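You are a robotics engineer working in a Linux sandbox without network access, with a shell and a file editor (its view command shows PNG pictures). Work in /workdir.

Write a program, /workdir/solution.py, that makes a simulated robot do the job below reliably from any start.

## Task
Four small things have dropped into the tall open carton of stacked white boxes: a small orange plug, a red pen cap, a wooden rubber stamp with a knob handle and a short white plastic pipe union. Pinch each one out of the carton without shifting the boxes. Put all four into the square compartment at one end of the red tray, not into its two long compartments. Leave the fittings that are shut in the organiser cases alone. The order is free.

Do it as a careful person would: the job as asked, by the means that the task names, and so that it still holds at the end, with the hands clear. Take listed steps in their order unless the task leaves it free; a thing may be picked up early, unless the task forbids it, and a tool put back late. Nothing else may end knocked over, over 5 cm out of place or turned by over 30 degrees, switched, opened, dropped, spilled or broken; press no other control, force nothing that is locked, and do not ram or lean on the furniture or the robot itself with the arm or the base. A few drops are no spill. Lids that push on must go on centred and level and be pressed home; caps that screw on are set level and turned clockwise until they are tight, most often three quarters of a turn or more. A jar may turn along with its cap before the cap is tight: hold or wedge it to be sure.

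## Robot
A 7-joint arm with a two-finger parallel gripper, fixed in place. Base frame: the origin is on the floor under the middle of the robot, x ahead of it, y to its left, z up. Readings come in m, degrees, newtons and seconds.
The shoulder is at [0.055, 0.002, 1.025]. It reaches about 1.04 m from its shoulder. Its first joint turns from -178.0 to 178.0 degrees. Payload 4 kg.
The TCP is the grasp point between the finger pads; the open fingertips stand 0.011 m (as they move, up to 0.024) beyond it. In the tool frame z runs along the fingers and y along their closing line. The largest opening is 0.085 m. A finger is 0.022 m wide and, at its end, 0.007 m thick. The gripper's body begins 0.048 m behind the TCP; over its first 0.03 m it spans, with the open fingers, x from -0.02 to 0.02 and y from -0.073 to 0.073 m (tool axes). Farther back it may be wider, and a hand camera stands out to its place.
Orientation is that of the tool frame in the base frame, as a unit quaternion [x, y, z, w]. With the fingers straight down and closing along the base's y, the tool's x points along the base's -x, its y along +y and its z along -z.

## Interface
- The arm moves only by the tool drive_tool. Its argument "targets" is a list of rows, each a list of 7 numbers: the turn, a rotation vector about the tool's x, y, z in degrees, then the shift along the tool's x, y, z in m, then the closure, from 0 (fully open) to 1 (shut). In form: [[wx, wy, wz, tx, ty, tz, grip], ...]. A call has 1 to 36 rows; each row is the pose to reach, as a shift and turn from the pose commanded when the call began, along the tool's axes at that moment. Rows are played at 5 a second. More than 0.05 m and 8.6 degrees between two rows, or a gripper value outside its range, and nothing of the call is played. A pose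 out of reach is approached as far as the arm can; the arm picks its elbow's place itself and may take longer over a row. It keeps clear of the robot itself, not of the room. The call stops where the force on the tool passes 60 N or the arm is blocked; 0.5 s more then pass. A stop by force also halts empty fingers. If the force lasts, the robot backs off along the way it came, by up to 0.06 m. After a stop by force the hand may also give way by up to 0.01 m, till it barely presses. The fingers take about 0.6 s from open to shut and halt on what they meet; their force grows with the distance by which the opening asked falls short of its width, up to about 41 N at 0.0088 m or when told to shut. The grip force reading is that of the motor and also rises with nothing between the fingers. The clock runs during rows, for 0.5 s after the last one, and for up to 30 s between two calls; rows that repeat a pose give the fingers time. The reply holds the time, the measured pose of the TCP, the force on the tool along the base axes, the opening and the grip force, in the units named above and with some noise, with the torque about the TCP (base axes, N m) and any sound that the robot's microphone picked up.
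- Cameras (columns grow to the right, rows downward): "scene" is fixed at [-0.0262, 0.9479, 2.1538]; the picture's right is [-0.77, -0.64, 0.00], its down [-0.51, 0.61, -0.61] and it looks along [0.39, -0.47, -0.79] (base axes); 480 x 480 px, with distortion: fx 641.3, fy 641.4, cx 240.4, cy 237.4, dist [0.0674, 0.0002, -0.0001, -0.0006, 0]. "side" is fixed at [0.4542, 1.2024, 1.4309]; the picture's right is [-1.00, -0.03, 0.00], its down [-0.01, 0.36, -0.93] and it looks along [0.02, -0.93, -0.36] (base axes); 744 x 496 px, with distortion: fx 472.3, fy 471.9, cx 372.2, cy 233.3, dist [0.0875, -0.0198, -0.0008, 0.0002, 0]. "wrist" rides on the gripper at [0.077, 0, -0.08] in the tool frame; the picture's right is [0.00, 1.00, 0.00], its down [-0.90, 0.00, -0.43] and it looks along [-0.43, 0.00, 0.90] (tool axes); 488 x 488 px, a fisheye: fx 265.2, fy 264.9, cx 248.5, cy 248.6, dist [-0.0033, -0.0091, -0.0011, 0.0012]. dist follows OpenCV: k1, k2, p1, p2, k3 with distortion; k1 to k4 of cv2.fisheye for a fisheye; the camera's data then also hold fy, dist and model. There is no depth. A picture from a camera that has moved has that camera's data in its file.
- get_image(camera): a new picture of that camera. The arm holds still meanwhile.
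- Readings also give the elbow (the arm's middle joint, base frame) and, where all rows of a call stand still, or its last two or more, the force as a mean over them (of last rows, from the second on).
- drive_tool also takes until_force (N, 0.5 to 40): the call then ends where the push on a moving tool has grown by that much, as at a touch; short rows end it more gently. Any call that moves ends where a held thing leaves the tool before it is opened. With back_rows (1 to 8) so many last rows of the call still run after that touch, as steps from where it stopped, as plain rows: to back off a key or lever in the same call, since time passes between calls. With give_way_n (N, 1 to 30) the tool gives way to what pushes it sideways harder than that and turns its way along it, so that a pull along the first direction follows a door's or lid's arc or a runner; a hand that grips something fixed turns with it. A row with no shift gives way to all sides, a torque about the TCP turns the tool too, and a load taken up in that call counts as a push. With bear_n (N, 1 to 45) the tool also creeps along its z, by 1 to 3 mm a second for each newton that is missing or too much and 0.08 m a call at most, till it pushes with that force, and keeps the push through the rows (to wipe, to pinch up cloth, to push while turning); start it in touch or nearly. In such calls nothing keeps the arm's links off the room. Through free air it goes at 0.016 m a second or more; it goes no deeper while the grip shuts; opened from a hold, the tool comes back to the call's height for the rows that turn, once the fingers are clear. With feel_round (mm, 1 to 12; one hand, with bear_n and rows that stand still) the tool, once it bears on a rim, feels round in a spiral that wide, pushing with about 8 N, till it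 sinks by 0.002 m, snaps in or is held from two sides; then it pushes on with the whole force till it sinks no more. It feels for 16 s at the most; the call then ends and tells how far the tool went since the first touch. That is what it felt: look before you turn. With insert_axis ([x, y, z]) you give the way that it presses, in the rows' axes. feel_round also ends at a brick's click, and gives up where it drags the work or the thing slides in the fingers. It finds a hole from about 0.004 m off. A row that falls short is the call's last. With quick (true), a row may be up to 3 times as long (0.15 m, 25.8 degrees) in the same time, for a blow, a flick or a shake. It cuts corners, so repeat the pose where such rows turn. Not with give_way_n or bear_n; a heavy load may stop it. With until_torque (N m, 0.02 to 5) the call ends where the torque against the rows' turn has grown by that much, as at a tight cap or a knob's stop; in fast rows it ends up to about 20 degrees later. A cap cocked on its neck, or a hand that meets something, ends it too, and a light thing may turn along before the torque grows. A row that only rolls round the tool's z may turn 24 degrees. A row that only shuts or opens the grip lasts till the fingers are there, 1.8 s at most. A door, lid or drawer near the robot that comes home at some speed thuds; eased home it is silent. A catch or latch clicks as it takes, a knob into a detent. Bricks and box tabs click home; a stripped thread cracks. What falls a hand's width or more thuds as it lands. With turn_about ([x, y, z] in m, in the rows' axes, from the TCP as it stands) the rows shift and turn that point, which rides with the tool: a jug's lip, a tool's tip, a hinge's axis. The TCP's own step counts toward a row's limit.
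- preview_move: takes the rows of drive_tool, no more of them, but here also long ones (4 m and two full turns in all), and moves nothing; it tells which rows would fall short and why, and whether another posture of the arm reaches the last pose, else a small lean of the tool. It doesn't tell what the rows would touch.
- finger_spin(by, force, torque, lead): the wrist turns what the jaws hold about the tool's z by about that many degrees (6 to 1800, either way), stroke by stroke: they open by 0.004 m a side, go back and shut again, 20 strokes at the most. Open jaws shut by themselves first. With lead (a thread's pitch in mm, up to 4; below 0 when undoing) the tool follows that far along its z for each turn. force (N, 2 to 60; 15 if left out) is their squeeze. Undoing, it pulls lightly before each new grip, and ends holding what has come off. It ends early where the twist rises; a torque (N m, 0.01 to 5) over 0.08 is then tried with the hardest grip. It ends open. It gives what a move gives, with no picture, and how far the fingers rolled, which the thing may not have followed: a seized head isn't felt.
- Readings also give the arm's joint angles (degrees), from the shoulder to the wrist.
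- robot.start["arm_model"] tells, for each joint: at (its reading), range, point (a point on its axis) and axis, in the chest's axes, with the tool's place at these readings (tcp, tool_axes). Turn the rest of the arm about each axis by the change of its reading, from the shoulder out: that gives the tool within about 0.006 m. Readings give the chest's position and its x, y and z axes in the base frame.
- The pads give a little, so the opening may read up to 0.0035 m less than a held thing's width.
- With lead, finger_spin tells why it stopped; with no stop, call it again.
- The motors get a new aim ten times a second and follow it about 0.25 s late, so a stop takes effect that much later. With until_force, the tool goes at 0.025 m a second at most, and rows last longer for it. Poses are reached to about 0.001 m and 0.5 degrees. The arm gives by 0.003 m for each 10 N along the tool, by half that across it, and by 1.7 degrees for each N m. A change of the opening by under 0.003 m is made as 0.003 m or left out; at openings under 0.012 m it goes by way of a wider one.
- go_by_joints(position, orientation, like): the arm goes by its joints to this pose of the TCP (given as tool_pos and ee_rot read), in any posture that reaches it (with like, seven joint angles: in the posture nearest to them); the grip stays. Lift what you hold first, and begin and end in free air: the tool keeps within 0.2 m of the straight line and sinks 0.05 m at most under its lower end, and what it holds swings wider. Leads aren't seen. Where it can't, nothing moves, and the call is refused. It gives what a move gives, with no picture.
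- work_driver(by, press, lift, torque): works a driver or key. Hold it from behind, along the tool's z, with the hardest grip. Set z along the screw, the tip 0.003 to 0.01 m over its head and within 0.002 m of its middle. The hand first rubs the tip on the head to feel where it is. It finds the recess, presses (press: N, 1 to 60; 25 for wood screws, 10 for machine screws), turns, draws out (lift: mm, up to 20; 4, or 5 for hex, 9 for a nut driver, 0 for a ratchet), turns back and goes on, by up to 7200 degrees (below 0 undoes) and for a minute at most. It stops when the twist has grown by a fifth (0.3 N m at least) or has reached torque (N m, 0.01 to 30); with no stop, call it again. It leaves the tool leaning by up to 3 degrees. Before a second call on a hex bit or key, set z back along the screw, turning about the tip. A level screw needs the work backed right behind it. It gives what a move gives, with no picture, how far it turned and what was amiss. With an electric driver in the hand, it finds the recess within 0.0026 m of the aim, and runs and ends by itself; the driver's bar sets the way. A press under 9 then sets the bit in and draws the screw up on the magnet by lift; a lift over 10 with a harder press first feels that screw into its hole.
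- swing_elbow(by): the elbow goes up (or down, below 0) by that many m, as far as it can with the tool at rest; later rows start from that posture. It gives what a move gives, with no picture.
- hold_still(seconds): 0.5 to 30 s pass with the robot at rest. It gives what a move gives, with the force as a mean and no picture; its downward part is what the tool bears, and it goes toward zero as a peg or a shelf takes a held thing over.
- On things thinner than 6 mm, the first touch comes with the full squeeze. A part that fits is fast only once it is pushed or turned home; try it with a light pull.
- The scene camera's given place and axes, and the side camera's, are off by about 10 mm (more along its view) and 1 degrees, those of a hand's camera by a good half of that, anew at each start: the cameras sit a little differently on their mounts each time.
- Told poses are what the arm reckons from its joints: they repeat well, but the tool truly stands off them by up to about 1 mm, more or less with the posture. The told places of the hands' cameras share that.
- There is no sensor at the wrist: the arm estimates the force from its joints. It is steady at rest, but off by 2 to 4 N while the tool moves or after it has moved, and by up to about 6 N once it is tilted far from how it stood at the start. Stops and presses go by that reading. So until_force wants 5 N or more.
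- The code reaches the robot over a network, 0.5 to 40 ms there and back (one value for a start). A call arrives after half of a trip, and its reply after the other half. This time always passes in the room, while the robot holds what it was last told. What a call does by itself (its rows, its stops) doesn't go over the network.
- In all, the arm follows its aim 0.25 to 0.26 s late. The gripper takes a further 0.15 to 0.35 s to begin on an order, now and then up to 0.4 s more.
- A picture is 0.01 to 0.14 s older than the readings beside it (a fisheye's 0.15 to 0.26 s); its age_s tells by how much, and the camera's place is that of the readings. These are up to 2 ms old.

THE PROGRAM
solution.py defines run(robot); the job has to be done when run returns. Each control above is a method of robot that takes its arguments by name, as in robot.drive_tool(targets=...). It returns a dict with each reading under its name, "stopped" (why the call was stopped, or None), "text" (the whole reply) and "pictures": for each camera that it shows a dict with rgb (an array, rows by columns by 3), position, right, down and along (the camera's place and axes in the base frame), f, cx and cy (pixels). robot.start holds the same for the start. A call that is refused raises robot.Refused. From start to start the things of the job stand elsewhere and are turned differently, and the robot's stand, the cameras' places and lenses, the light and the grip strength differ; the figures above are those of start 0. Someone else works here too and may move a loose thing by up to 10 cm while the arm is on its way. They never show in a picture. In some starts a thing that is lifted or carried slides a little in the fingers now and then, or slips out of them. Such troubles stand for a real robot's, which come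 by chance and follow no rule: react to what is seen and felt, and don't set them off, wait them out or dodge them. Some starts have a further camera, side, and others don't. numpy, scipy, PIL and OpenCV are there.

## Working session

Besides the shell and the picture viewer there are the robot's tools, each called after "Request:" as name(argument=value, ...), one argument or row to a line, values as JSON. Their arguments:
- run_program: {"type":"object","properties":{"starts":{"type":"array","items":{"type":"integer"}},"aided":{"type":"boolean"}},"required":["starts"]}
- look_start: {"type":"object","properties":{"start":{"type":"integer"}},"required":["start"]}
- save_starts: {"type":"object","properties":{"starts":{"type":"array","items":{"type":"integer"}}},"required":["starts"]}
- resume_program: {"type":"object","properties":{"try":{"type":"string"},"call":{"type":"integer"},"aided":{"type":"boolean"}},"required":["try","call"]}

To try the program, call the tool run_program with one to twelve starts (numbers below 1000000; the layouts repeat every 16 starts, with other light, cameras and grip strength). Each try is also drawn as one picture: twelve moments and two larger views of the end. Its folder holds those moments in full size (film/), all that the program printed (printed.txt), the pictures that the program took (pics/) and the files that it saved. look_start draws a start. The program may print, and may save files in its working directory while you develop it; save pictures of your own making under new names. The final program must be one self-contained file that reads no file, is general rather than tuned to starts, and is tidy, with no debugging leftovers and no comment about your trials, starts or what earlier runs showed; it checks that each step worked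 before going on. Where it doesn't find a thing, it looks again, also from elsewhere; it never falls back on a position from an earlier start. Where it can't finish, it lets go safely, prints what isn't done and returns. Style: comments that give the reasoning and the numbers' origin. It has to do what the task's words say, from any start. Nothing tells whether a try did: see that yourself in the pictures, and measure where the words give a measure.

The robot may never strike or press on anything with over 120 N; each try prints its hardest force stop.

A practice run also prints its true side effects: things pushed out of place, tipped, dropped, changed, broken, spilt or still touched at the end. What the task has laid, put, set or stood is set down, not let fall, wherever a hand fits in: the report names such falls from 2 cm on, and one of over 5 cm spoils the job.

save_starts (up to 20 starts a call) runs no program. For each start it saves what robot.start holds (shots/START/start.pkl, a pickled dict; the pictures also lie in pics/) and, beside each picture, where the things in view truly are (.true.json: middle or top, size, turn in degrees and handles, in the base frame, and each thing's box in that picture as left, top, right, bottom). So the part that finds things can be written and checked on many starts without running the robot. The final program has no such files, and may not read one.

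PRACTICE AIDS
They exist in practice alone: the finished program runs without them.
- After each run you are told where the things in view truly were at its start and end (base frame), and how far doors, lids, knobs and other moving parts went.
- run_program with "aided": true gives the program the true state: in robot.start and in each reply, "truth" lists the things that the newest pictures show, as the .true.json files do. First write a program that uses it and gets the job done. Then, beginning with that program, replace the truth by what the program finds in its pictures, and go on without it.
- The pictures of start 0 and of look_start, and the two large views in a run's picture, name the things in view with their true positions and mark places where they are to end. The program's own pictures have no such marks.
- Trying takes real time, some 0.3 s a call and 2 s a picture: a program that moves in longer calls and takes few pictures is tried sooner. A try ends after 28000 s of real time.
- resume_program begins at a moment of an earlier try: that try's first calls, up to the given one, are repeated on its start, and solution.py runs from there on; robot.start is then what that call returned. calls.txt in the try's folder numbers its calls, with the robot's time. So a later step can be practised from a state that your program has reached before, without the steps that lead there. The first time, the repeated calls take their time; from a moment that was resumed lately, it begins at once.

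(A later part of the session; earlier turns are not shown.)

```bash
cd /workdir && ls && wc -l src/* && cat src/1_base.py src/2_arm.py
```

```text
__pycache__
dev
pics
runs
shots
solution.py
src
start0
   177 src/1_base.py
   176 src/2_arm.py
   193 src/3_world.py
   389 src/4_plan.py
   300 src/5_see.py
   320 src/6_find.py
   422 src/7_job.py
  1977 total
"""Pinch four small things out of the tall carton and set them down in the tray's square compartment.

The hand's camera surveys the bench and is calibrated from that survey. Models of the carton, its boxes, the tray
and the four things are fitted to the pictures. Each grasp, path and set-down is then chosen by the room it leaves
between a model of the hand and those models, and is checked by a new picture or by the fingers' readings.

Lengths are in m and angles in radians. The sizes of the things were measured from calibrated pictures of them;
where the things stand is always found anew.
"""
import itertools
from contextlib import suppress
from dataclasses import dataclass, replace
from functools import cached_property, lru_cache

import cv2
import numpy as np
from scipy import fft, ndimage
from scipy.optimize import least_squares
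from scipy.sparse import coo_matrix
from scipy.sparse.csgraph import connected_components
from scipy.spatial import ConvexHull, cKDTree
from scipy.spatial.transform import Rotation

UP = np.array([0.0, 0.0, 1.0])
DEG = np.pi / 180


class Trouble(Exception):
    """A step didn't work; the caller looks again and tries anew, or gives up."""


# ---------------------------------------------------------------------------------------------------- geometry

def unit(v):
    return v / (np.linalg.norm(v, axis=-1, keepdims=True) + 1e-12)


def turn(rotvec):
    rotvec = np.array(rotvec, float)
    return Rotation.from_rotvec(rotvec.reshape(-1, 3)).as_matrix().reshape(rotvec.shape[:-1] + (3, 3))


def yawed(angle):
    return turn(np.multiply.outer(angle, UP))


def bearing(angle):
    return np.stack([np.cos(angle), np.sin(angle)], -1)


def wrap(angle):
    return (angle + np.pi) % (2 * np.pi) - np.pi


def grid(*axes):
    return np.stack(np.meshgrid(*axes, indexing="ij"), -1).reshape(-1, len(axes))


@dataclass(frozen=True, eq=False)
class Frame:
    """A place p and axes R (columns), or a whole array of them."""
    p: np.ndarray
    R: np.ndarray

    def __matmul__(self, inner):
        return Frame(self.p + np.einsum("...ij,...j->...i", self.R, inner.p), self.R @ inner.R)

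    def __getitem__(self, index):
        return Frame(self.p[index], self.R[index])

    def __len__(self):
        return len(self.p)

    @property
    def inverse(self):
        back = np.swapaxes(self.R, -1, -2)
        return Frame(-np.einsum("...ij,...j->...i", back, self.p), back)

    def out(self, points):
        """Own coordinates (n, 3) to outer ones (..., n, 3)."""
        return np.asarray(points) @ np.swapaxes(self.R, -1, -2) + self.p[..., None, :]

    def into(self, points):
        return (np.asarray(points) - self.p) @ self.R


def stacked(frames):
    """One flat array of frames from single frames or arrays of them."""
    return Frame(np.vstack([f.p.reshape(-1, 3) for f in frames]), np.vstack([f.R.reshape(-1, 3, 3) for f in frames]))


def level_frame(p, yaw=0.0):
    return Frame(np.array(p, float), yawed(yaw))


def heading_of(frame):
    return np.arctan2(frame.R[1, 0], frame.R[0, 0])


def box_points(low, high, step):
    points = grid(*[np.linspace(a, b, max(2, round((b - a) / step) + 1)) for a, b in zip(low, high)])
    return points[(np.isclose(points, low) | np.isclose(points, high)).any(1)]


def tube_points(radius, z0, z1, step):
    angle, z = grid(np.linspace(0, 2 * np.pi, int(2 * np.pi * radius / step) + 1, endpoint=False),
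                    np.linspace(z0, z1, int(abs(z1 - z0) / step) + 2)).T
    return np.c_[radius * np.cos(angle), radius * np.sin(angle), z]


@dataclass(frozen=True, eq=False)
class Solid:
    """A box, or a cylinder along its z, by its middle and half sizes."""
    frame: Frame
    half: np.ndarray
    round: bool = False

    def distance(self, points):
        q = np.abs((points - self.frame.p.astype(points.dtype)) @ self.frame.R.astype(points.dtype))
        hx, hy, hz = self.half.astype(points.dtype)
        if self.round:
            gaps = [np.hypot(q[..., 0], q[..., 1]) - hx, q[..., 2] - hz]
        else:
            gaps = [q[..., 0] - hx, q[..., 1] - hy, q[..., 2] - hz]
        return np.sqrt(sum(np.maximum(g, 0) ** 2 for g in gaps)) + np.minimum(np.maximum.reduce(gaps), 0)

    def hides(self, eye, points):
        """Whether the solid lies between an eye and each point."""
        origin, ray = self.frame.into(eye), (points - eye) @ self.frame.R + 1e-12
        ends = (np.array([-self.half, self.half])[:, None] - origin) / ray
        enter, leave = ends.min(0).max(1), ends.max(0).min(1)
        if self.round:
            square = (ray[:, :2] ** 2).sum(1)
            nearest = -(ray[:, :2] @ origin[:2]) / square
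            chord = np.sqrt(np.maximum(nearest ** 2 - (origin[:2] @ origin[:2] - self.half[0] ** 2) / square, 0))
            enter, leave = np.maximum(enter, nearest - chord), np.minimum(leave, nearest + chord)
        return np.maximum(enter, 0) < np.minimum(leave, 1)

    def shrunk(self, by):
        return replace(self, half=np.maximum(self.half - by, 1e-4))

    def within(self, outer):
        return replace(self, frame=outer @ self.frame)


def block(low, high, round=False):
    low, high = np.array(low, float), np.array(high, float)
    return Solid(level_frame((low + high) / 2), (high - low) / 2, round)


def distance_to(solids, points, far):
    """Distance of each point (..., 3) to the nearest solid; nothing beyond far matters."""
    flat = points.reshape(-1, 3).astype(np.float32)
    nearest = np.full(len(flat), far, np.float32)
    x, y, z = flat.T.copy()
    for solid in solids:
        extent = np.abs(solid.frame.R) @ solid.half + far
        low, high = solid.frame.p - extent, solid.frame.p + extent
        near = np.flatnonzero((z < high[2]) & (x > low[0]) & (x < high[0]) & (y > low[1]) & (y < high[1]))
        if len(near):
            nearest[near] = np.minimum(nearest[near], solid.distance(flat[near]))
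    return nearest.reshape(points.shape[:-1])


def hidden(solids, eye, points):
    result = np.zeros(len(points), bool)
    for solid in solids:
        result |= solid.hides(eye, points)
    return result


def clearance(solids, frames, points, far):
    """Least distance to the solids of a body (its surface points) in each of the frames."""
    batch = max(1, 200000 // len(points))
    return np.concatenate([distance_to(solids, frames[i:i + batch].out(points), far).min(-1)
                           for i in range(0, len(frames), batch)] or [np.zeros(0)])


# ----------------------------------------------------------------------------------------------- hand and arm

FULL_OPENING = 0.085
CAMERA_ON_TOOL = np.array([0.077, 0.0, -0.08])


def finger_knee(opening):
    """(y, z) of the joint that carries a finger. It rides on a 57.5 mm link, so the tips advance as they shut."""
    out = 0.037 - (FULL_OPENING - opening) / 2
    return np.array([0.0132 + out, -0.0775 + np.sqrt(0.0575 ** 2 - out ** 2)])


def tip_depth(opening):
    """How far the fingertips stand beyond the TCP: 11 mm open, 24 mm shut."""
    return finger_knee(opening)[1] + 0.0445


def hand_parts(opening):
    """Surface points of the fingers' and the palm's convex parts, closer together than a finger is thick."""
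    hinge, motor, knee = np.array([0.0132, -0.0775]), np.array([0.0306, -0.0835]), finger_knee(opening)
    swing = np.arctan2(0.037, 0.044) - np.arctan2(*(knee - hinge))
    crank = motor + 0.0317 * bearing(swing - 0.119)
    heel, tip, face = knee + [0.018, -0.0065], tip_depth(opening), opening / 2
    finger = [box_points([-0.011, face, tip - 0.0375], [0.011, face + 0.0075, tip], 0.0055),
              box_points([-0.0075, face + 0.013, tip - 0.0375], [0.0075, face + 0.0135, tip - 0.005], 0.0065)]
    for a, b, half_width in ((hinge, knee, 0.0195), (knee, heel, 0.0135), (heel, crank, 0.0135), (crank, motor, 0.01)):
        along = unit(b - a)
        link = box_points([-half_width, -0.006, -0.004], [half_width, 0.006, np.linalg.norm(b - a) + 0.004], 0.0085)
        finger.append(np.c_[link[:, 0], a + link[:, 1:2] * [along[1], -along[0]] + link[:, 2:] * along])
    palm = box_points([-0.03, -0.02, -0.075], [0.03, 0.02, -0.064], 0.01)
    return finger + [part * [1, -1, 1] for part in finger] + [palm]


@lru_cache(maxsize=None)
def hand_points(opening):
    """Surface points of the whole hand and wrist in the tool frame."""
    return np.vstack(hand_parts(opening) + [
        box_points([-0.032, -0.0425, -0.1], [0.032, 0.0425, -0.075], 0.014),    # housing
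        box_points([-0.059, -0.018, -0.116], [-0.035, 0.018, -0.076], 0.008),   # black box opposite the camera
        box_points([0.064, -0.015, -0.11], [0.099, 0.015, -0.077], 0.011),      # camera
        box_points([0.04, -0.047, -0.17], [0.076, 0.047, -0.142], 0.015),       # white module behind it
        tube_points(0.038, -0.1, -0.142, 0.014), tube_points(0.047, -0.142, -0.35, 0.02)])


def swung(lean):
    """The least turn that takes the fingers from straight down to a lean (a level vector, as long as the angle)."""
    return turn(np.stack([lean[..., 1], -lean[..., 0], np.zeros(lean.shape[:-1])], -1))


def hand_axes(lean, twist):
    """Tool axes for a lean; twist is the bearing of the camera's side of the hand."""
    return swung(np.asarray(lean, float)) @ yawed(twist) @ np.diag([1.0, -1.0, -1.0])


class Arm:
    """Moves the robot and knows what it can reach."""

    def __init__(self, robot):
        self.robot, self.state, self.closure = robot, robot.start, 0.0
        model = robot.start["arm_model"]
        chest = np.array(robot.start["chest position"])
        joints = np.array(model["point"]) + chest
        self.shoulder = np.array([*joints[0, :2], joints[1, 2]])
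        self.upper_arm, self.forearm, self.wrist_to_tcp = np.linalg.norm(
            [joints[3] - joints[1], joints[5] - joints[3], chest + model["tcp"] - joints[5]], axis=1)

    @property
    def tool(self):
        return Frame(np.array(self.state["tool_pos"], float), Rotation.from_quat(self.state["ee_rot"]).as_matrix())

    @property
    def opening(self):
        return self.state["gripper_width"]

    def azimuth(self, p):
        return np.arctan2(p[..., 1] - self.shoulder[1], p[..., 0] - self.shoulder[0])

    def polar(self, azimuth, radius, z, lean, twist=0.0):
        """A tool pose on a bearing from the shoulder, leaning outward with the camera on top."""
        return Frame(np.array([*(self.shoulder[:2] + radius * bearing(azimuth)), z]),
                     hand_axes(lean * bearing(azimuth), azimuth + twist))

    def posture(self, tools):
        """Joint angles, elbow and wrist for these tool poses with the elbow straight up."""
        wrist = tools.p - self.wrist_to_tcp * tools.R[..., 2]
        line, azimuth = wrist - self.shoulder, self.azimuth(wrist)
        a, b, c = self.upper_arm, self.forearm, np.linalg.norm(line, axis=-1)
        rise = np.arcsin(line[..., 2] / c) + np.arccos(np.clip((a * a + c * c - b * b) / (2 * a * c), -1, 1))
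        bend = np.arccos(np.clip((c * c - a * a - b * b) / (2 * a * b), -1, 1))
        elbow = self.shoulder + a * np.concatenate(
            [np.cos(rise)[..., None] * bearing(azimuth), np.sin(rise)[..., None]], -1)
        fore, fingers = unit(wrist - elbow), tools.R[..., 2]
        elbow_axis, wrist_axis = yawed(azimuth)[..., 1], unit(np.cross(fore, fingers))

        def about(axis, first, second):
            return np.arctan2((np.cross(first, second) * axis).sum(-1), (first * second).sum(-1))

        angles = [azimuth, np.pi / 2 - rise, 0 * rise, bend, -about(fore, elbow_axis, wrist_axis),
                  about(wrist_axis, fore, fingers), -about(fingers, wrist_axis, -tools.R[..., 1])]
        return np.stack(angles, -1), elbow, wrist

    def reaches(self, tools, spare=0.0):
        """True where every joint keeps well off its stops, and the elbow and wrist off their stretched postures."""
        q = self.posture(tools)[0] / DEG
        return ((q[..., 3] > 16 + spare) & (q[..., 3] < 138 - spare) & (np.abs(q[..., 4]) < 100)
                & (q[..., 5] > 14) & (q[..., 5] < 112 - spare) & (np.abs(q[..., 6]) < 150 - spare))

    def lean_and_twist(self, tool):
        """The inverse of hand_axes, with the twist counted so that going there doesn't wind up the last joint."""
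        fingers, azimuth = tool.R[:, 2], self.azimuth(tool.p)
        lean = np.arccos(np.clip(-fingers[2], -1, 1)) * unit(fingers[:2])
        side = swung(lean).T @ tool.R[:, 0]
        return lean, azimuth + wrap(np.arctan2(side[1], side[0]) - azimuth)

    def leaned(self, p, lean, twist):
        """Tool poses at the points p (n, 3), each leaning outward by as little more as the arm needs; and which work."""
        more = np.arange(0, 50, 0.5)[:, None] * DEG * bearing(self.azimuth(p))[:, None]
        axes = hand_axes(np.reshape(lean, (-1, 1, 2)) + more, np.reshape(twist, (-1, 1)))
        good = self.reaches(Frame(p[:, None], axes))
        return Frame(p, axes[np.arange(len(p)), good.argmax(1)]), good.any(1)

    def within_reach(self, p, lean, twist):
        tools, good = self.leaned(p, lean, twist)
        return tools if good.all() else None

    def follow(self, tools, settle=3, **guard):
        """Play tool poses as rows. Three repeats let the arm come to rest before a picture, which is 0.25 s old."""
        order = list(range(len(tools))) + [len(tools) - 1] * settle
        for first in range(0, len(order), 36):
            rows = self.tool.inverse @ tools[order[first:first + 36]]
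            turns = Rotation.from_matrix(rows.R).as_rotvec(degrees=True)
            self.state = self.robot.drive_tool(
                targets=np.c_[turns, rows.p, np.full(len(rows), self.closure)].tolist(), **guard)
            if self.state["stopped"]:
                return False
        return True

    def travel(self, poses, **how):
        """Follow closely spaced poses, leaving out as many as rows of 30 mm and 7.5 degrees allow."""
        kept, last = [], self.tool
        for index in range(len(poses) - 1):
            step = last.inverse @ poses[index + 1]
            if np.linalg.norm(step.p) > 0.03 or Rotation.from_matrix(step.R).magnitude() > 7.5 * DEG:
                kept.append(index)
                last = poses[index]
        return self.follow(poses[kept + [len(poses) - 1]], **how)

    def glide(self, goal, step=0.03, **how):
        """Go straight to a pose, by step and at most 6 degrees a row."""
        now = self.tool
        change = Rotation.from_matrix(now.R.T @ goal.R).as_rotvec()
        rows = int(max(np.linalg.norm(goal.p - now.p) / step, np.linalg.norm(change) / (6 * DEG))) + 1
        share = np.arange(1, rows + 1)[:, None] / rows
        return self.follow(Frame(now.p + share * (goal.p - now.p), now.R @ turn(share * change)), **how)

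    def set_fingers(self, opening):
        """Five still rows cover the gripper's delay (0.75 s at worst) and its travel."""
        self.closure = float(np.clip(1 - opening / FULL_OPENING, 0, 1))
        self.state = self.robot.drive_tool(targets=[[0, 0, 0, 0, 0, 0, self.closure]] * 5)

    def rest(self, seconds):
        self.state = self.robot.hold_still(seconds=seconds)

    def go_by_joints(self, goal):
        """Go to a pose in free air and arrive with the elbow up."""
        self.state = self.robot.go_by_joints(
            position=goal.p.tolist(), orientation=Rotation.from_matrix(goal.R).as_quat().tolist(),
            like=(self.posture(goal)[0] / DEG).tolist())

    def raise_elbow(self):
        """The elbow drifts sideways as the arm works, but reach and clearance are reckoned with it up."""
        sag = self.posture(self.tool)[1][2] - self.state["elbow"][2]
        if sag > 0.012:
            self.state = self.robot.swing_elbow(by=float(sag))
```

```bash
cd /workdir && cat src/7_job.py
```

```text
# ------------------------------------------------------------------------------------------------------ the job

# The first views, taken before anything is known: bearing off the tray's, radius, height over the shoulder, lean, roll.
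# They stay close to the robot and a hand's width over anything that the arm could reach into from above.
SWEEP = ((0, 0.36, 0.355, 42, 0), (20, 0.35, 0.38, 52, 0), (40, 0.35, 0.355, 44, 30), (12, 0.42, 0.36, 42, 45),
         (-12, 0.42, 0.36, 42, -45), (-40, 0.35, 0.355, 44, -30), (-20, 0.35, 0.38, 52, 0))
SQUEEZE = 0.009         # asking for this much less than a thing's width gives the full grip
ROUNDS = 6              # tries for each thing


class Slipped(Trouble):
    """The thing has left the fingers."""


class Missing(Trouble):
    """A search of the whole bench didn't turn up the thing. That counts as three tries."""


class Bumped(Exception):
    """The arm has met something where the models have free air, so they can't be trusted any further."""


class Job:
    def __init__(self, robot):
        self.robot, self.arm, self.world = robot, Arm(robot), World()
        self.planner = Planner(self.arm, self.world)
        self.mount = level_frame([0, 0, 0])
        self.load = None        # what the fingers hold
        self.grasp = None       # how and where they took it
        self.last_seen = {}     # Kind: where to begin looking for it once it is missing

    # ---------------------------------------------------------------------------------------------- moving

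    @property
    def body(self):
        hand = hand_points(round(self.arm.opening, 3))
        return hand if self.load is None else np.vstack([hand, self.load.body])

    def obstacles(self, but=None):
        """The world's obstacles, and the thing in the fingers, which hides part of a picture too."""
        held = [solid.within(self.arm.tool @ self.load.held) for solid in self.load.kind.solids] if self.load else []
        return self.world.obstacles(but) + held

    def check_load(self):
        """Empty fingers shut on to the opening asked, 9 mm under the thing's width."""
        if self.load and self.arm.opening < self.load.width - 0.6 * SQUEEZE:
            load, self.load = self.load, None
            self.last_seen[load.kind] = load.kind.middle(self.arm.tool @ load.held)
            raise Slipped(f"the {load.kind.name} slipped")

    def travel(self, poses, **how):
        """Follow poses; False if something stopped the arm."""
        if poses is None:
            raise Trouble("out of the arm's reach")
        return self.arrived(self.arm.travel(poses, **how))

    def arrived(self, whole_way):
        if self.load and not whole_way and "left the tool" in self.arm.state["stopped"]:
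            self.arm.rest(1.0)
        self.check_load()
        return whole_way

    def back_off(self, step):
        self.travel(self.planner.way_out(self.arm.tool, step))

    def cross(self, poses, **how):
        """Follow poses through free air, where nothing should stop the arm."""
        if not self.travel(poses, **how):
            reason = self.arm.state["stopped"]
            raise (Bumped if "force" in reason else Trouble)(f"the arm was {reason}")

    def go(self, goal):
        """Go to a pose in free air by a clear route."""
        solids = self.world.obstacles() + self.world.floors()
        for _ in range(4):
            if clearance(solids, stacked([self.arm.tool]), self.body, 0.01)[0] > 0.002:
                break
            self.back_off(0.03 * UP)
        legs = self.planner.route(self.arm.tool, goal, self.body, solids)
        for leg in legs:
            self.cross(leg, settle=3 * (leg is legs[-1]))
        self.arm.raise_elbow()
        self.check_load()

    def go_off(self, tool, step):
        """Go to a step away from a pose."""
        way = self.planner.way_out(tool, step)
        if way is None:
            raise Trouble("out of the arm's reach")
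        self.go(way[-1])

    # --------------------------------------------------------------------------------------------- looking

    def look(self):
        picture = self.robot.get_image(camera="wrist")["pictures"]["wrist"]
        return View(picture, self.arm.tool, self.arm.opening, self.mount)

    def tour(self, target, count, height, spread):
        """Pictures of a target from several sides; from higher up if there is no room at that height."""
        views, body = [], self.body if self.load else hand_points(FULL_OPENING)
        for higher in (0, 0.07, 0.14):
            for tool in self.planner.vantages(target, count - len(views), height + higher, spread, body):
                if self.planner.leg(self.arm.tool, tool) is not None:
                    self.go(tool)
                    self.open_hand()
                    views.append(self.look())
            if len(views) >= count:
                break
        return views

    def recalibrate(self, views):
        self.mount, points = calibrate(views)
        for view in views:
            view.remount(self.mount)
        return points

    def tray_bearing(self):
        """From the scene camera, for a bench about as high as the shoulder. It only has to be good to 15 degrees."""
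        picture = self.robot.get_image(camera="scene")["pictures"]["scene"]
        (column, row), area = largest_red_patch(picture["rgb"])
        ray = np.array([column - picture["cx"], row - picture["cy"], picture["f"]]) @ [
            picture["right"], picture["down"], picture["along"]]
        if area < 500 or ray[2] >= 0:
            return 0.0
        return self.arm.azimuth(picture["position"] + ray * (self.arm.shoulder[2] - 0.1 - picture["position"][2]) / ray[2])

    def survey(self):
        """Find what stands on the bench, turning further to each side if the first views don't show it."""
        arm, level = self.arm, self.arm.shoulder[2]
        # Straight up first, then in toward the robot and leaning, as the arm can't hold the hand high and upright.
        arm.glide(Frame(np.array([*arm.tool.p[:2], max(arm.tool.p[2], level + 0.215)]), arm.tool.R), settle=0)
        arm.glide(arm.polar(arm.azimuth(arm.tool.p), 0.34, level + 0.325, 35 * DEG,
                            np.sign(arm.state["joint angles"][6]) * 90 * DEG), settle=0)
        ahead = self.tray_bearing()
        for aside in (0, 30, -30, 70, -70):
            try:
                return self.inspect(self.sweep(ahead + aside * DEG))
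            except (Trouble, self.robot.Refused) as trouble:
                print(f"{trouble}; looking from elsewhere")
        raise Trouble("the tray and the carton weren't both found")

    def sweep(self, ahead):
        """Find the tray and the carton roughly, from high up."""
        arm, world, level, views = self.arm, self.world, self.arm.shoulder[2], []
        for off, radius, z, lean, roll in SWEEP:
            pose = arm.polar(ahead + off * DEG, radius, level + z, lean * DEG, roll * DEG)
            if not views and world.carton is None:
                arm.go_by_joints(pose)
            self.cross(self.planner.leg(arm.tool, pose))
            arm.raise_elbow()
            views.append(self.look())
        self.recalibrate(views)
        world.tray = find_tray(views, level + np.arange(-0.25, 0.1, 0.005))
        # Other cartons may stand about, but not with their middles in the arm's reach.
        world.carton = find_carton(views, world.tray, arm.shoulder, 0.9)
        return views

    def inspect(self, sweep):
        """Measure the carton, what is in it and the tray from close by, before the hand goes anywhere low."""
        world = self.world
        # Till they are measured, the flaps count as well out and the boxes as 9 cm higher than the rim.
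        world.flaps, world.fill, world.things = [45 * DEG] * 4, world.carton.p[2], {}
        world.boxes = [block([*np.negative(CARTON_HALF), 0], [*CARTON_HALF, 0.09]).within(world.carton)]
        height = world.carton.p[2] + 0.16
        carton_views = self.tour(world.carton.p, 12, height, 0.28)
        if len(carton_views) < 6:
            raise Trouble("the hand can't get over the carton")
        tray_views = self.tour(world.square, 5, height - 0.05, 0.22)
        views = sweep + carton_views + tray_views
        points = self.recalibrate(views)
        world.tray = find_tray(sweep + tray_views, world.tray.p[2] + np.arange(-0.04, 0.04, 0.004))
        carton = find_carton(carton_views, world.tray, world.carton.p, 0.1)
        world.carton = refine(CARTON_OUTLINE, carton, carton_views, [], UPRIGHT, (1.4, 1))
        world.flaps = find_flaps(views, world.carton)
        edges = carton_edges(carton_views + sweep, world.carton)
        world.fill, world.boxes = world.carton.p[2] + find_fill(edges), []
        # The things' own edges mustn't count as boxes, so they are found first; the rest may stand on the boxes.
        self.find(KINDS, carton_views, world.carton.p, 0.26)
        world.boxes = find_boxes(edges, carton_views + sweep, world)
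        self.find([kind for kind in KINDS if kind not in world.things], carton_views, world.carton.p, 0.26)
        if not world.things:
            raise Trouble("none of the things is in this carton")
        world.clutter = find_clutter(points, world, self.arm.shoulder)

    def find(self, kinds, views, middle, reach):
        for kind in kinds if views else ():
            frame, fit = find_thing(kind, self.world.spots(middle, reach), views, self.obstacles(but=kind))
            if fit > SURE:
                self.world.things[kind] = frame

    def review(self, views, middle, target=None):
        """Check the things near a middle that the views should show; the target is measured anew in any case."""
        world = self.world
        for kind, before in list(world.things.items()):
            solids, place = self.obstacles(but=kind), kind.middle(before)
            if not views or np.linalg.norm((place - middle)[:2]) > 0.2 or not well_in_view(kind, before, views, solids):
                continue
            frame, fit = settle(kind, before, views, solids)
            if fit < SURE:
                # Either it shows badly, or it has been moved, which is by 10 cm at most.
                other, other_fit = find_thing(kind, world.spots(place, 0.12), views, solids)
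                if other_fit > max(SURE, fit + 0.12):
                    frame = other
                elif fit < 0.2 or kind is target:
                    self.lose(kind)
                    continue
            # One view is good to 3 mm, which is no better than what is known of a thing that hasn't moved.
            if kind is target or len(views) > 2 or kind.shift(before, frame) > 0.005:
                world.things[kind] = frame

    def lose(self, kind):
        self.last_seen[kind] = kind.middle(self.world.things.pop(kind))

    def look_round(self, middle, reach):
        """Look at a place from four sides, check what is known there, and find what is missing."""
        world = self.world
        in_carton = (np.abs(world.carton.into(middle)[:2]) < CARTON_HALF).all()
        rim, height = (world.carton.p[2], 0.14) if in_carton else (world.tray.p[2], 0.18)
        views = self.tour(np.append(middle[:2], rim - 0.02), 4, rim + height, 0.16)
        self.review(views, middle)
        self.find([kind for kind in KINDS if kind not in world.things and not (self.load and self.load.kind is kind)],
                  views, middle, reach)

    def hunt(self, kind):
        """Look for a missing thing: where it was last, then in the tray, in the carton and on the bench round them."""
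        world = self.world
        places = [(world.tray.out([[x, 0, 0]])[0], 0.2) for x in (0.1, -0.1)]
        places += [(world.carton.out([[0, y, 0]])[0], 0.2) for y in (-0.1, 0.1)]
        places += [(world.tray.out([[x, y, 0]])[0], 0.25) for x in (0.15, -0.15) for y in (0.2, -0.2)]
        if kind in self.last_seen:
            places.append((self.last_seen[kind], 0.2))
            places.sort(key=lambda place: np.linalg.norm((place[0] - self.last_seen[kind])[:2]) + (place[1] > 0.2))
        for middle, reach in places:
            self.look_round(middle, reach)
            if kind in world.things:
                return
        raise Missing(f"the {kind.name} wasn't found")

    def review_tray(self, view):
        """The tray is loose too. What stands in it moves with it."""
        world, solids = self.world, self.obstacles()
        solids = [solid for solid in solids if solid.frame.p[2] + solid.half[2] > world.tray.p[2] + 0.002]
        tray, fit = best_fit(TRAY_OUTLINE, [world.tray], [view], solids, ON_FLOOR)
        if fit < RIM_SURE:
            views = [view] + self.tour(world.tray.p, 3, world.tray.p[2] + 0.25, 0.16)
            tray = find_tray(views, world.tray.p[2:])
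        corners = np.c_[grid(*zip(SQUARE_LOW, SQUARE_HIGH)), np.zeros(4)]
        if np.linalg.norm(tray.out(corners) - world.tray.out(corners), axis=1).max() > 0.005:
            for kind, frame in world.things.items():
                if (np.abs(world.tray.into(kind.middle(frame))[:2]) < TRAY_HALF).all():
                    world.things[kind] = tray @ world.tray.inverse @ frame
            world.tray = tray

    # ------------------------------------------------------------------------------------------- handling

    def close_in(self, kind, later):
        """Bring the open fingers round a thing, looking over it and again down there, for it may be moved meanwhile."""
        arm, planner, things = self.arm, self.planner, self.world.things

        def all_stays(within):
            before = dict(things)
            self.review([self.look()], before[kind].p, kind)
            return all(other in things and other.shift(place, things[other]) < within for other, place in before.items())

        for _ in range(4):
            if kind not in things:
                raise Trouble(f"the {kind.name} has gone from its place")
            grasp, reserved = planner.pick(kind, [other for other in later if other in things])
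            offset = grasp.tool.p - kind.middle(things[kind])
            if arm.opening > grasp.opening:
                arm.set_fingers(grasp.opening)
            self.go_off(grasp.tool, grasp.away)
            if abs(arm.opening - grasp.opening) > 0.002:
                arm.set_fingers(grasp.opening)
            if not all_stays(0.004):
                continue
            goal = Frame(kind.middle(things[kind]) + offset, grasp.tool.R)
            # A touch in the last 3 mm is the fingertips' on the floor.
            self.travel(planner.leg(arm.tool, goal, 0.008), until_force=8)
            if np.linalg.norm(arm.tool.p - goal.p) > 0.003:
                self.back_off(grasp.tool.p + grasp.away - arm.tool.p)
                self.lose(kind)
                raise Trouble(f"the hand was stopped on its way down to the {kind.name}")
            if all_stays(0.005):
                return grasp, reserved
            self.back_off(grasp.away)
        raise Trouble(f"the {kind.name} doesn't stay put")

    def pinch(self, kind, grasp):
        """Shut the fingers, tell from their opening how they hold the thing, and lift it out."""
        arm, load = self.arm, grasp.load
        as_seen = arm.tool.inverse @ self.world.things[kind]
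        self.lose(kind)
        arm.set_fingers(load.width - SQUEEZE)
        # The pads give by up to 3.5 mm, and the cap's clip adds 3 mm.
        if not load.width - 0.5 * SQUEEZE < arm.opening < grasp.span + 0.005:
            arm.set_fingers(grasp.opening)
            self.back_off(grasp.away)
            raise Trouble(f"the fingers didn't shut on the {kind.name}")
        if arm.opening > load.width + 0.005:
            load = replace(load, held=as_seen)
        self.load, self.grasp = load, replace(grasp, tool=arm.tool)
        if not self.travel(self.planner.lift(arm.tool, self.body, kind, grasp.away), settle=0):
            raise Trouble(f"the {kind.name} caught on something")

    def lower(self, place, away=UP):
        """Lower the load till it touches, at last by 1 mm a row; False if something stops it well short of that."""
        arm, near = self.arm, Frame(place.p + 0.012 * unit(away), place.R)
        if not self.travel(self.planner.leg(arm.tool, near, 0.008), until_force=10, settle=0):
            return arm.tool.p[2] < near.p[2] + 0.003
        self.arrived(arm.glide(Frame(place.p - 0.01 * UP, place.R), step=0.001, until_force=5, settle=0))
        return True

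    def release(self, away):
        load, opening = self.load, max(self.load.release, self.arm.opening + 0.008)
        self.load, self.world.things[load.kind] = None, resting(load.kind, self.arm.tool @ load.held)
        self.arm.set_fingers(opening)
        self.back_off(away)

    def deliver(self, reserved):
        """Carry the load over the compartment, see that all is still as it was, and set it down."""
        world, kind, over_rim = self.world, self.load.kind, (TRAY_HEIGHT + 0.02) * UP
        place = self.planner.set_down(self.load, reserved).tool
        for _ in range(3):
            self.go_off(place, over_rim + 0.03 * UP)
            view, known = self.look(), len(world.things)
            self.review_tray(view)
            self.review([view], world.square)
            if len(world.things) < known:
                self.look_round(world.square, 0.2)
            place = self.planner.set_down(self.load, reserved).tool
            self.go_off(place, over_rim)
            if self.lower(place):
                self.release(over_rim)
                self.review([self.look()], world.square)
                return
            self.back_off(place.p + over_rim - self.arm.tool.p)
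            self.look_round(world.square, 0.2)
        raise Trouble(f"the {kind.name} doesn't go down into the compartment")

    def put_back(self):
        """The place that a load came from is known to bear it and to have room for the hand."""
        self.go_off(self.grasp.tool, self.grasp.away)
        self.lower(self.grasp.tool, self.grasp.away)
        self.release(self.grasp.away)

    def transfer(self, kind, later, again):
        if again and kind in self.world.things:
            self.look_round(kind.middle(self.world.things[kind]), 0.2)
        if kind not in self.world.things:
            self.hunt(kind)
        if not self.world.in_square(kind):
            grasp, reserved = self.close_in(kind, later)
            self.pinch(kind, grasp)
            self.deliver(reserved)

    def recover(self):
        """After a trouble: an empty hand, clear of the tray, and time for what has fallen to come to rest."""
        with suppress(Slipped):
            if self.load:
                self.put_back()
        self.arm.rest(1.5)
        inside = (np.abs(self.world.tray.into(self.arm.tool.p)[:2]) < TRAY_HALF).all()
        if inside and self.arm.tool.p[2] < self.world.tray.p[2] + 0.03:
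            self.back_off((self.world.tray.p[2] + 0.05 - self.arm.tool.p[2]) * UP)

    def let_go(self):
        """On giving up: a load goes back where it came from, or failing that gently onto what is under it."""
        with suppress(Trouble, Bumped, self.robot.Refused):
            if self.load:
                self.put_back()
        with suppress(Trouble, self.robot.Refused):
            if self.load:
                height = self.arm.tool.p[2] - self.world.bench
                if not self.travel(self.planner.way_out(self.arm.tool, -height * UP), until_force=6):
                    self.release(0.1 * UP)

    def open_hand(self):
        """Open fingers hide least of a picture."""
        near = clearance(self.world.obstacles(), stacked([self.arm.tool]), hand_points(FULL_OPENING), 0.02)[0] < 0.01
        if self.load is None and self.arm.opening < FULL_OPENING - 0.005 and not near:
            self.arm.set_fingers(FULL_OPENING)

    def undone(self):
        return [kind for kind in KINDS if not self.world.in_square(kind)]

    def work(self):
        """Each thing gets its turns. The job is done only when a last look says so."""
        self.survey()
        things, tries, checked = self.world.things, dict.fromkeys(KINDS, 0), False
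        while True:
            waiting = [kind for kind in self.undone() if tries[kind] < ROUNDS]
            if not waiting and checked:
                return
            checked = not waiting
            try:
                if waiting:
                    # A missing thing comes first, as it may lie in the way of the others; a stubborn one comes last.
                    kind = min(waiting, key=lambda kind: (tries[kind] // 3, kind in things))
                    tries[kind] += 1
                    self.transfer(kind, [other for other in waiting if other is not kind], tries[kind] > 1)
                else:
                    self.review(self.tour(self.world.square, 3, self.world.tray.p[2] + 0.16, 0.1), self.world.square)
            except (Trouble, self.robot.Refused) as trouble:
                print(f"{trouble}; looking again")
                self.recover()
                if isinstance(trouble, Missing):
                    tries[kind] += 2


def run(robot):
    job = Job(robot)
    try:
        job.work()
    except (Trouble, Bumped, robot.Refused) as trouble:
        print(f"Giving up: {trouble}")
        job.let_go()
    left = job.undone()
    print("Not in the square compartment: " + ", ".join(kind.name for kind in left) if left
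          else "All four things are in the square compartment.")
```

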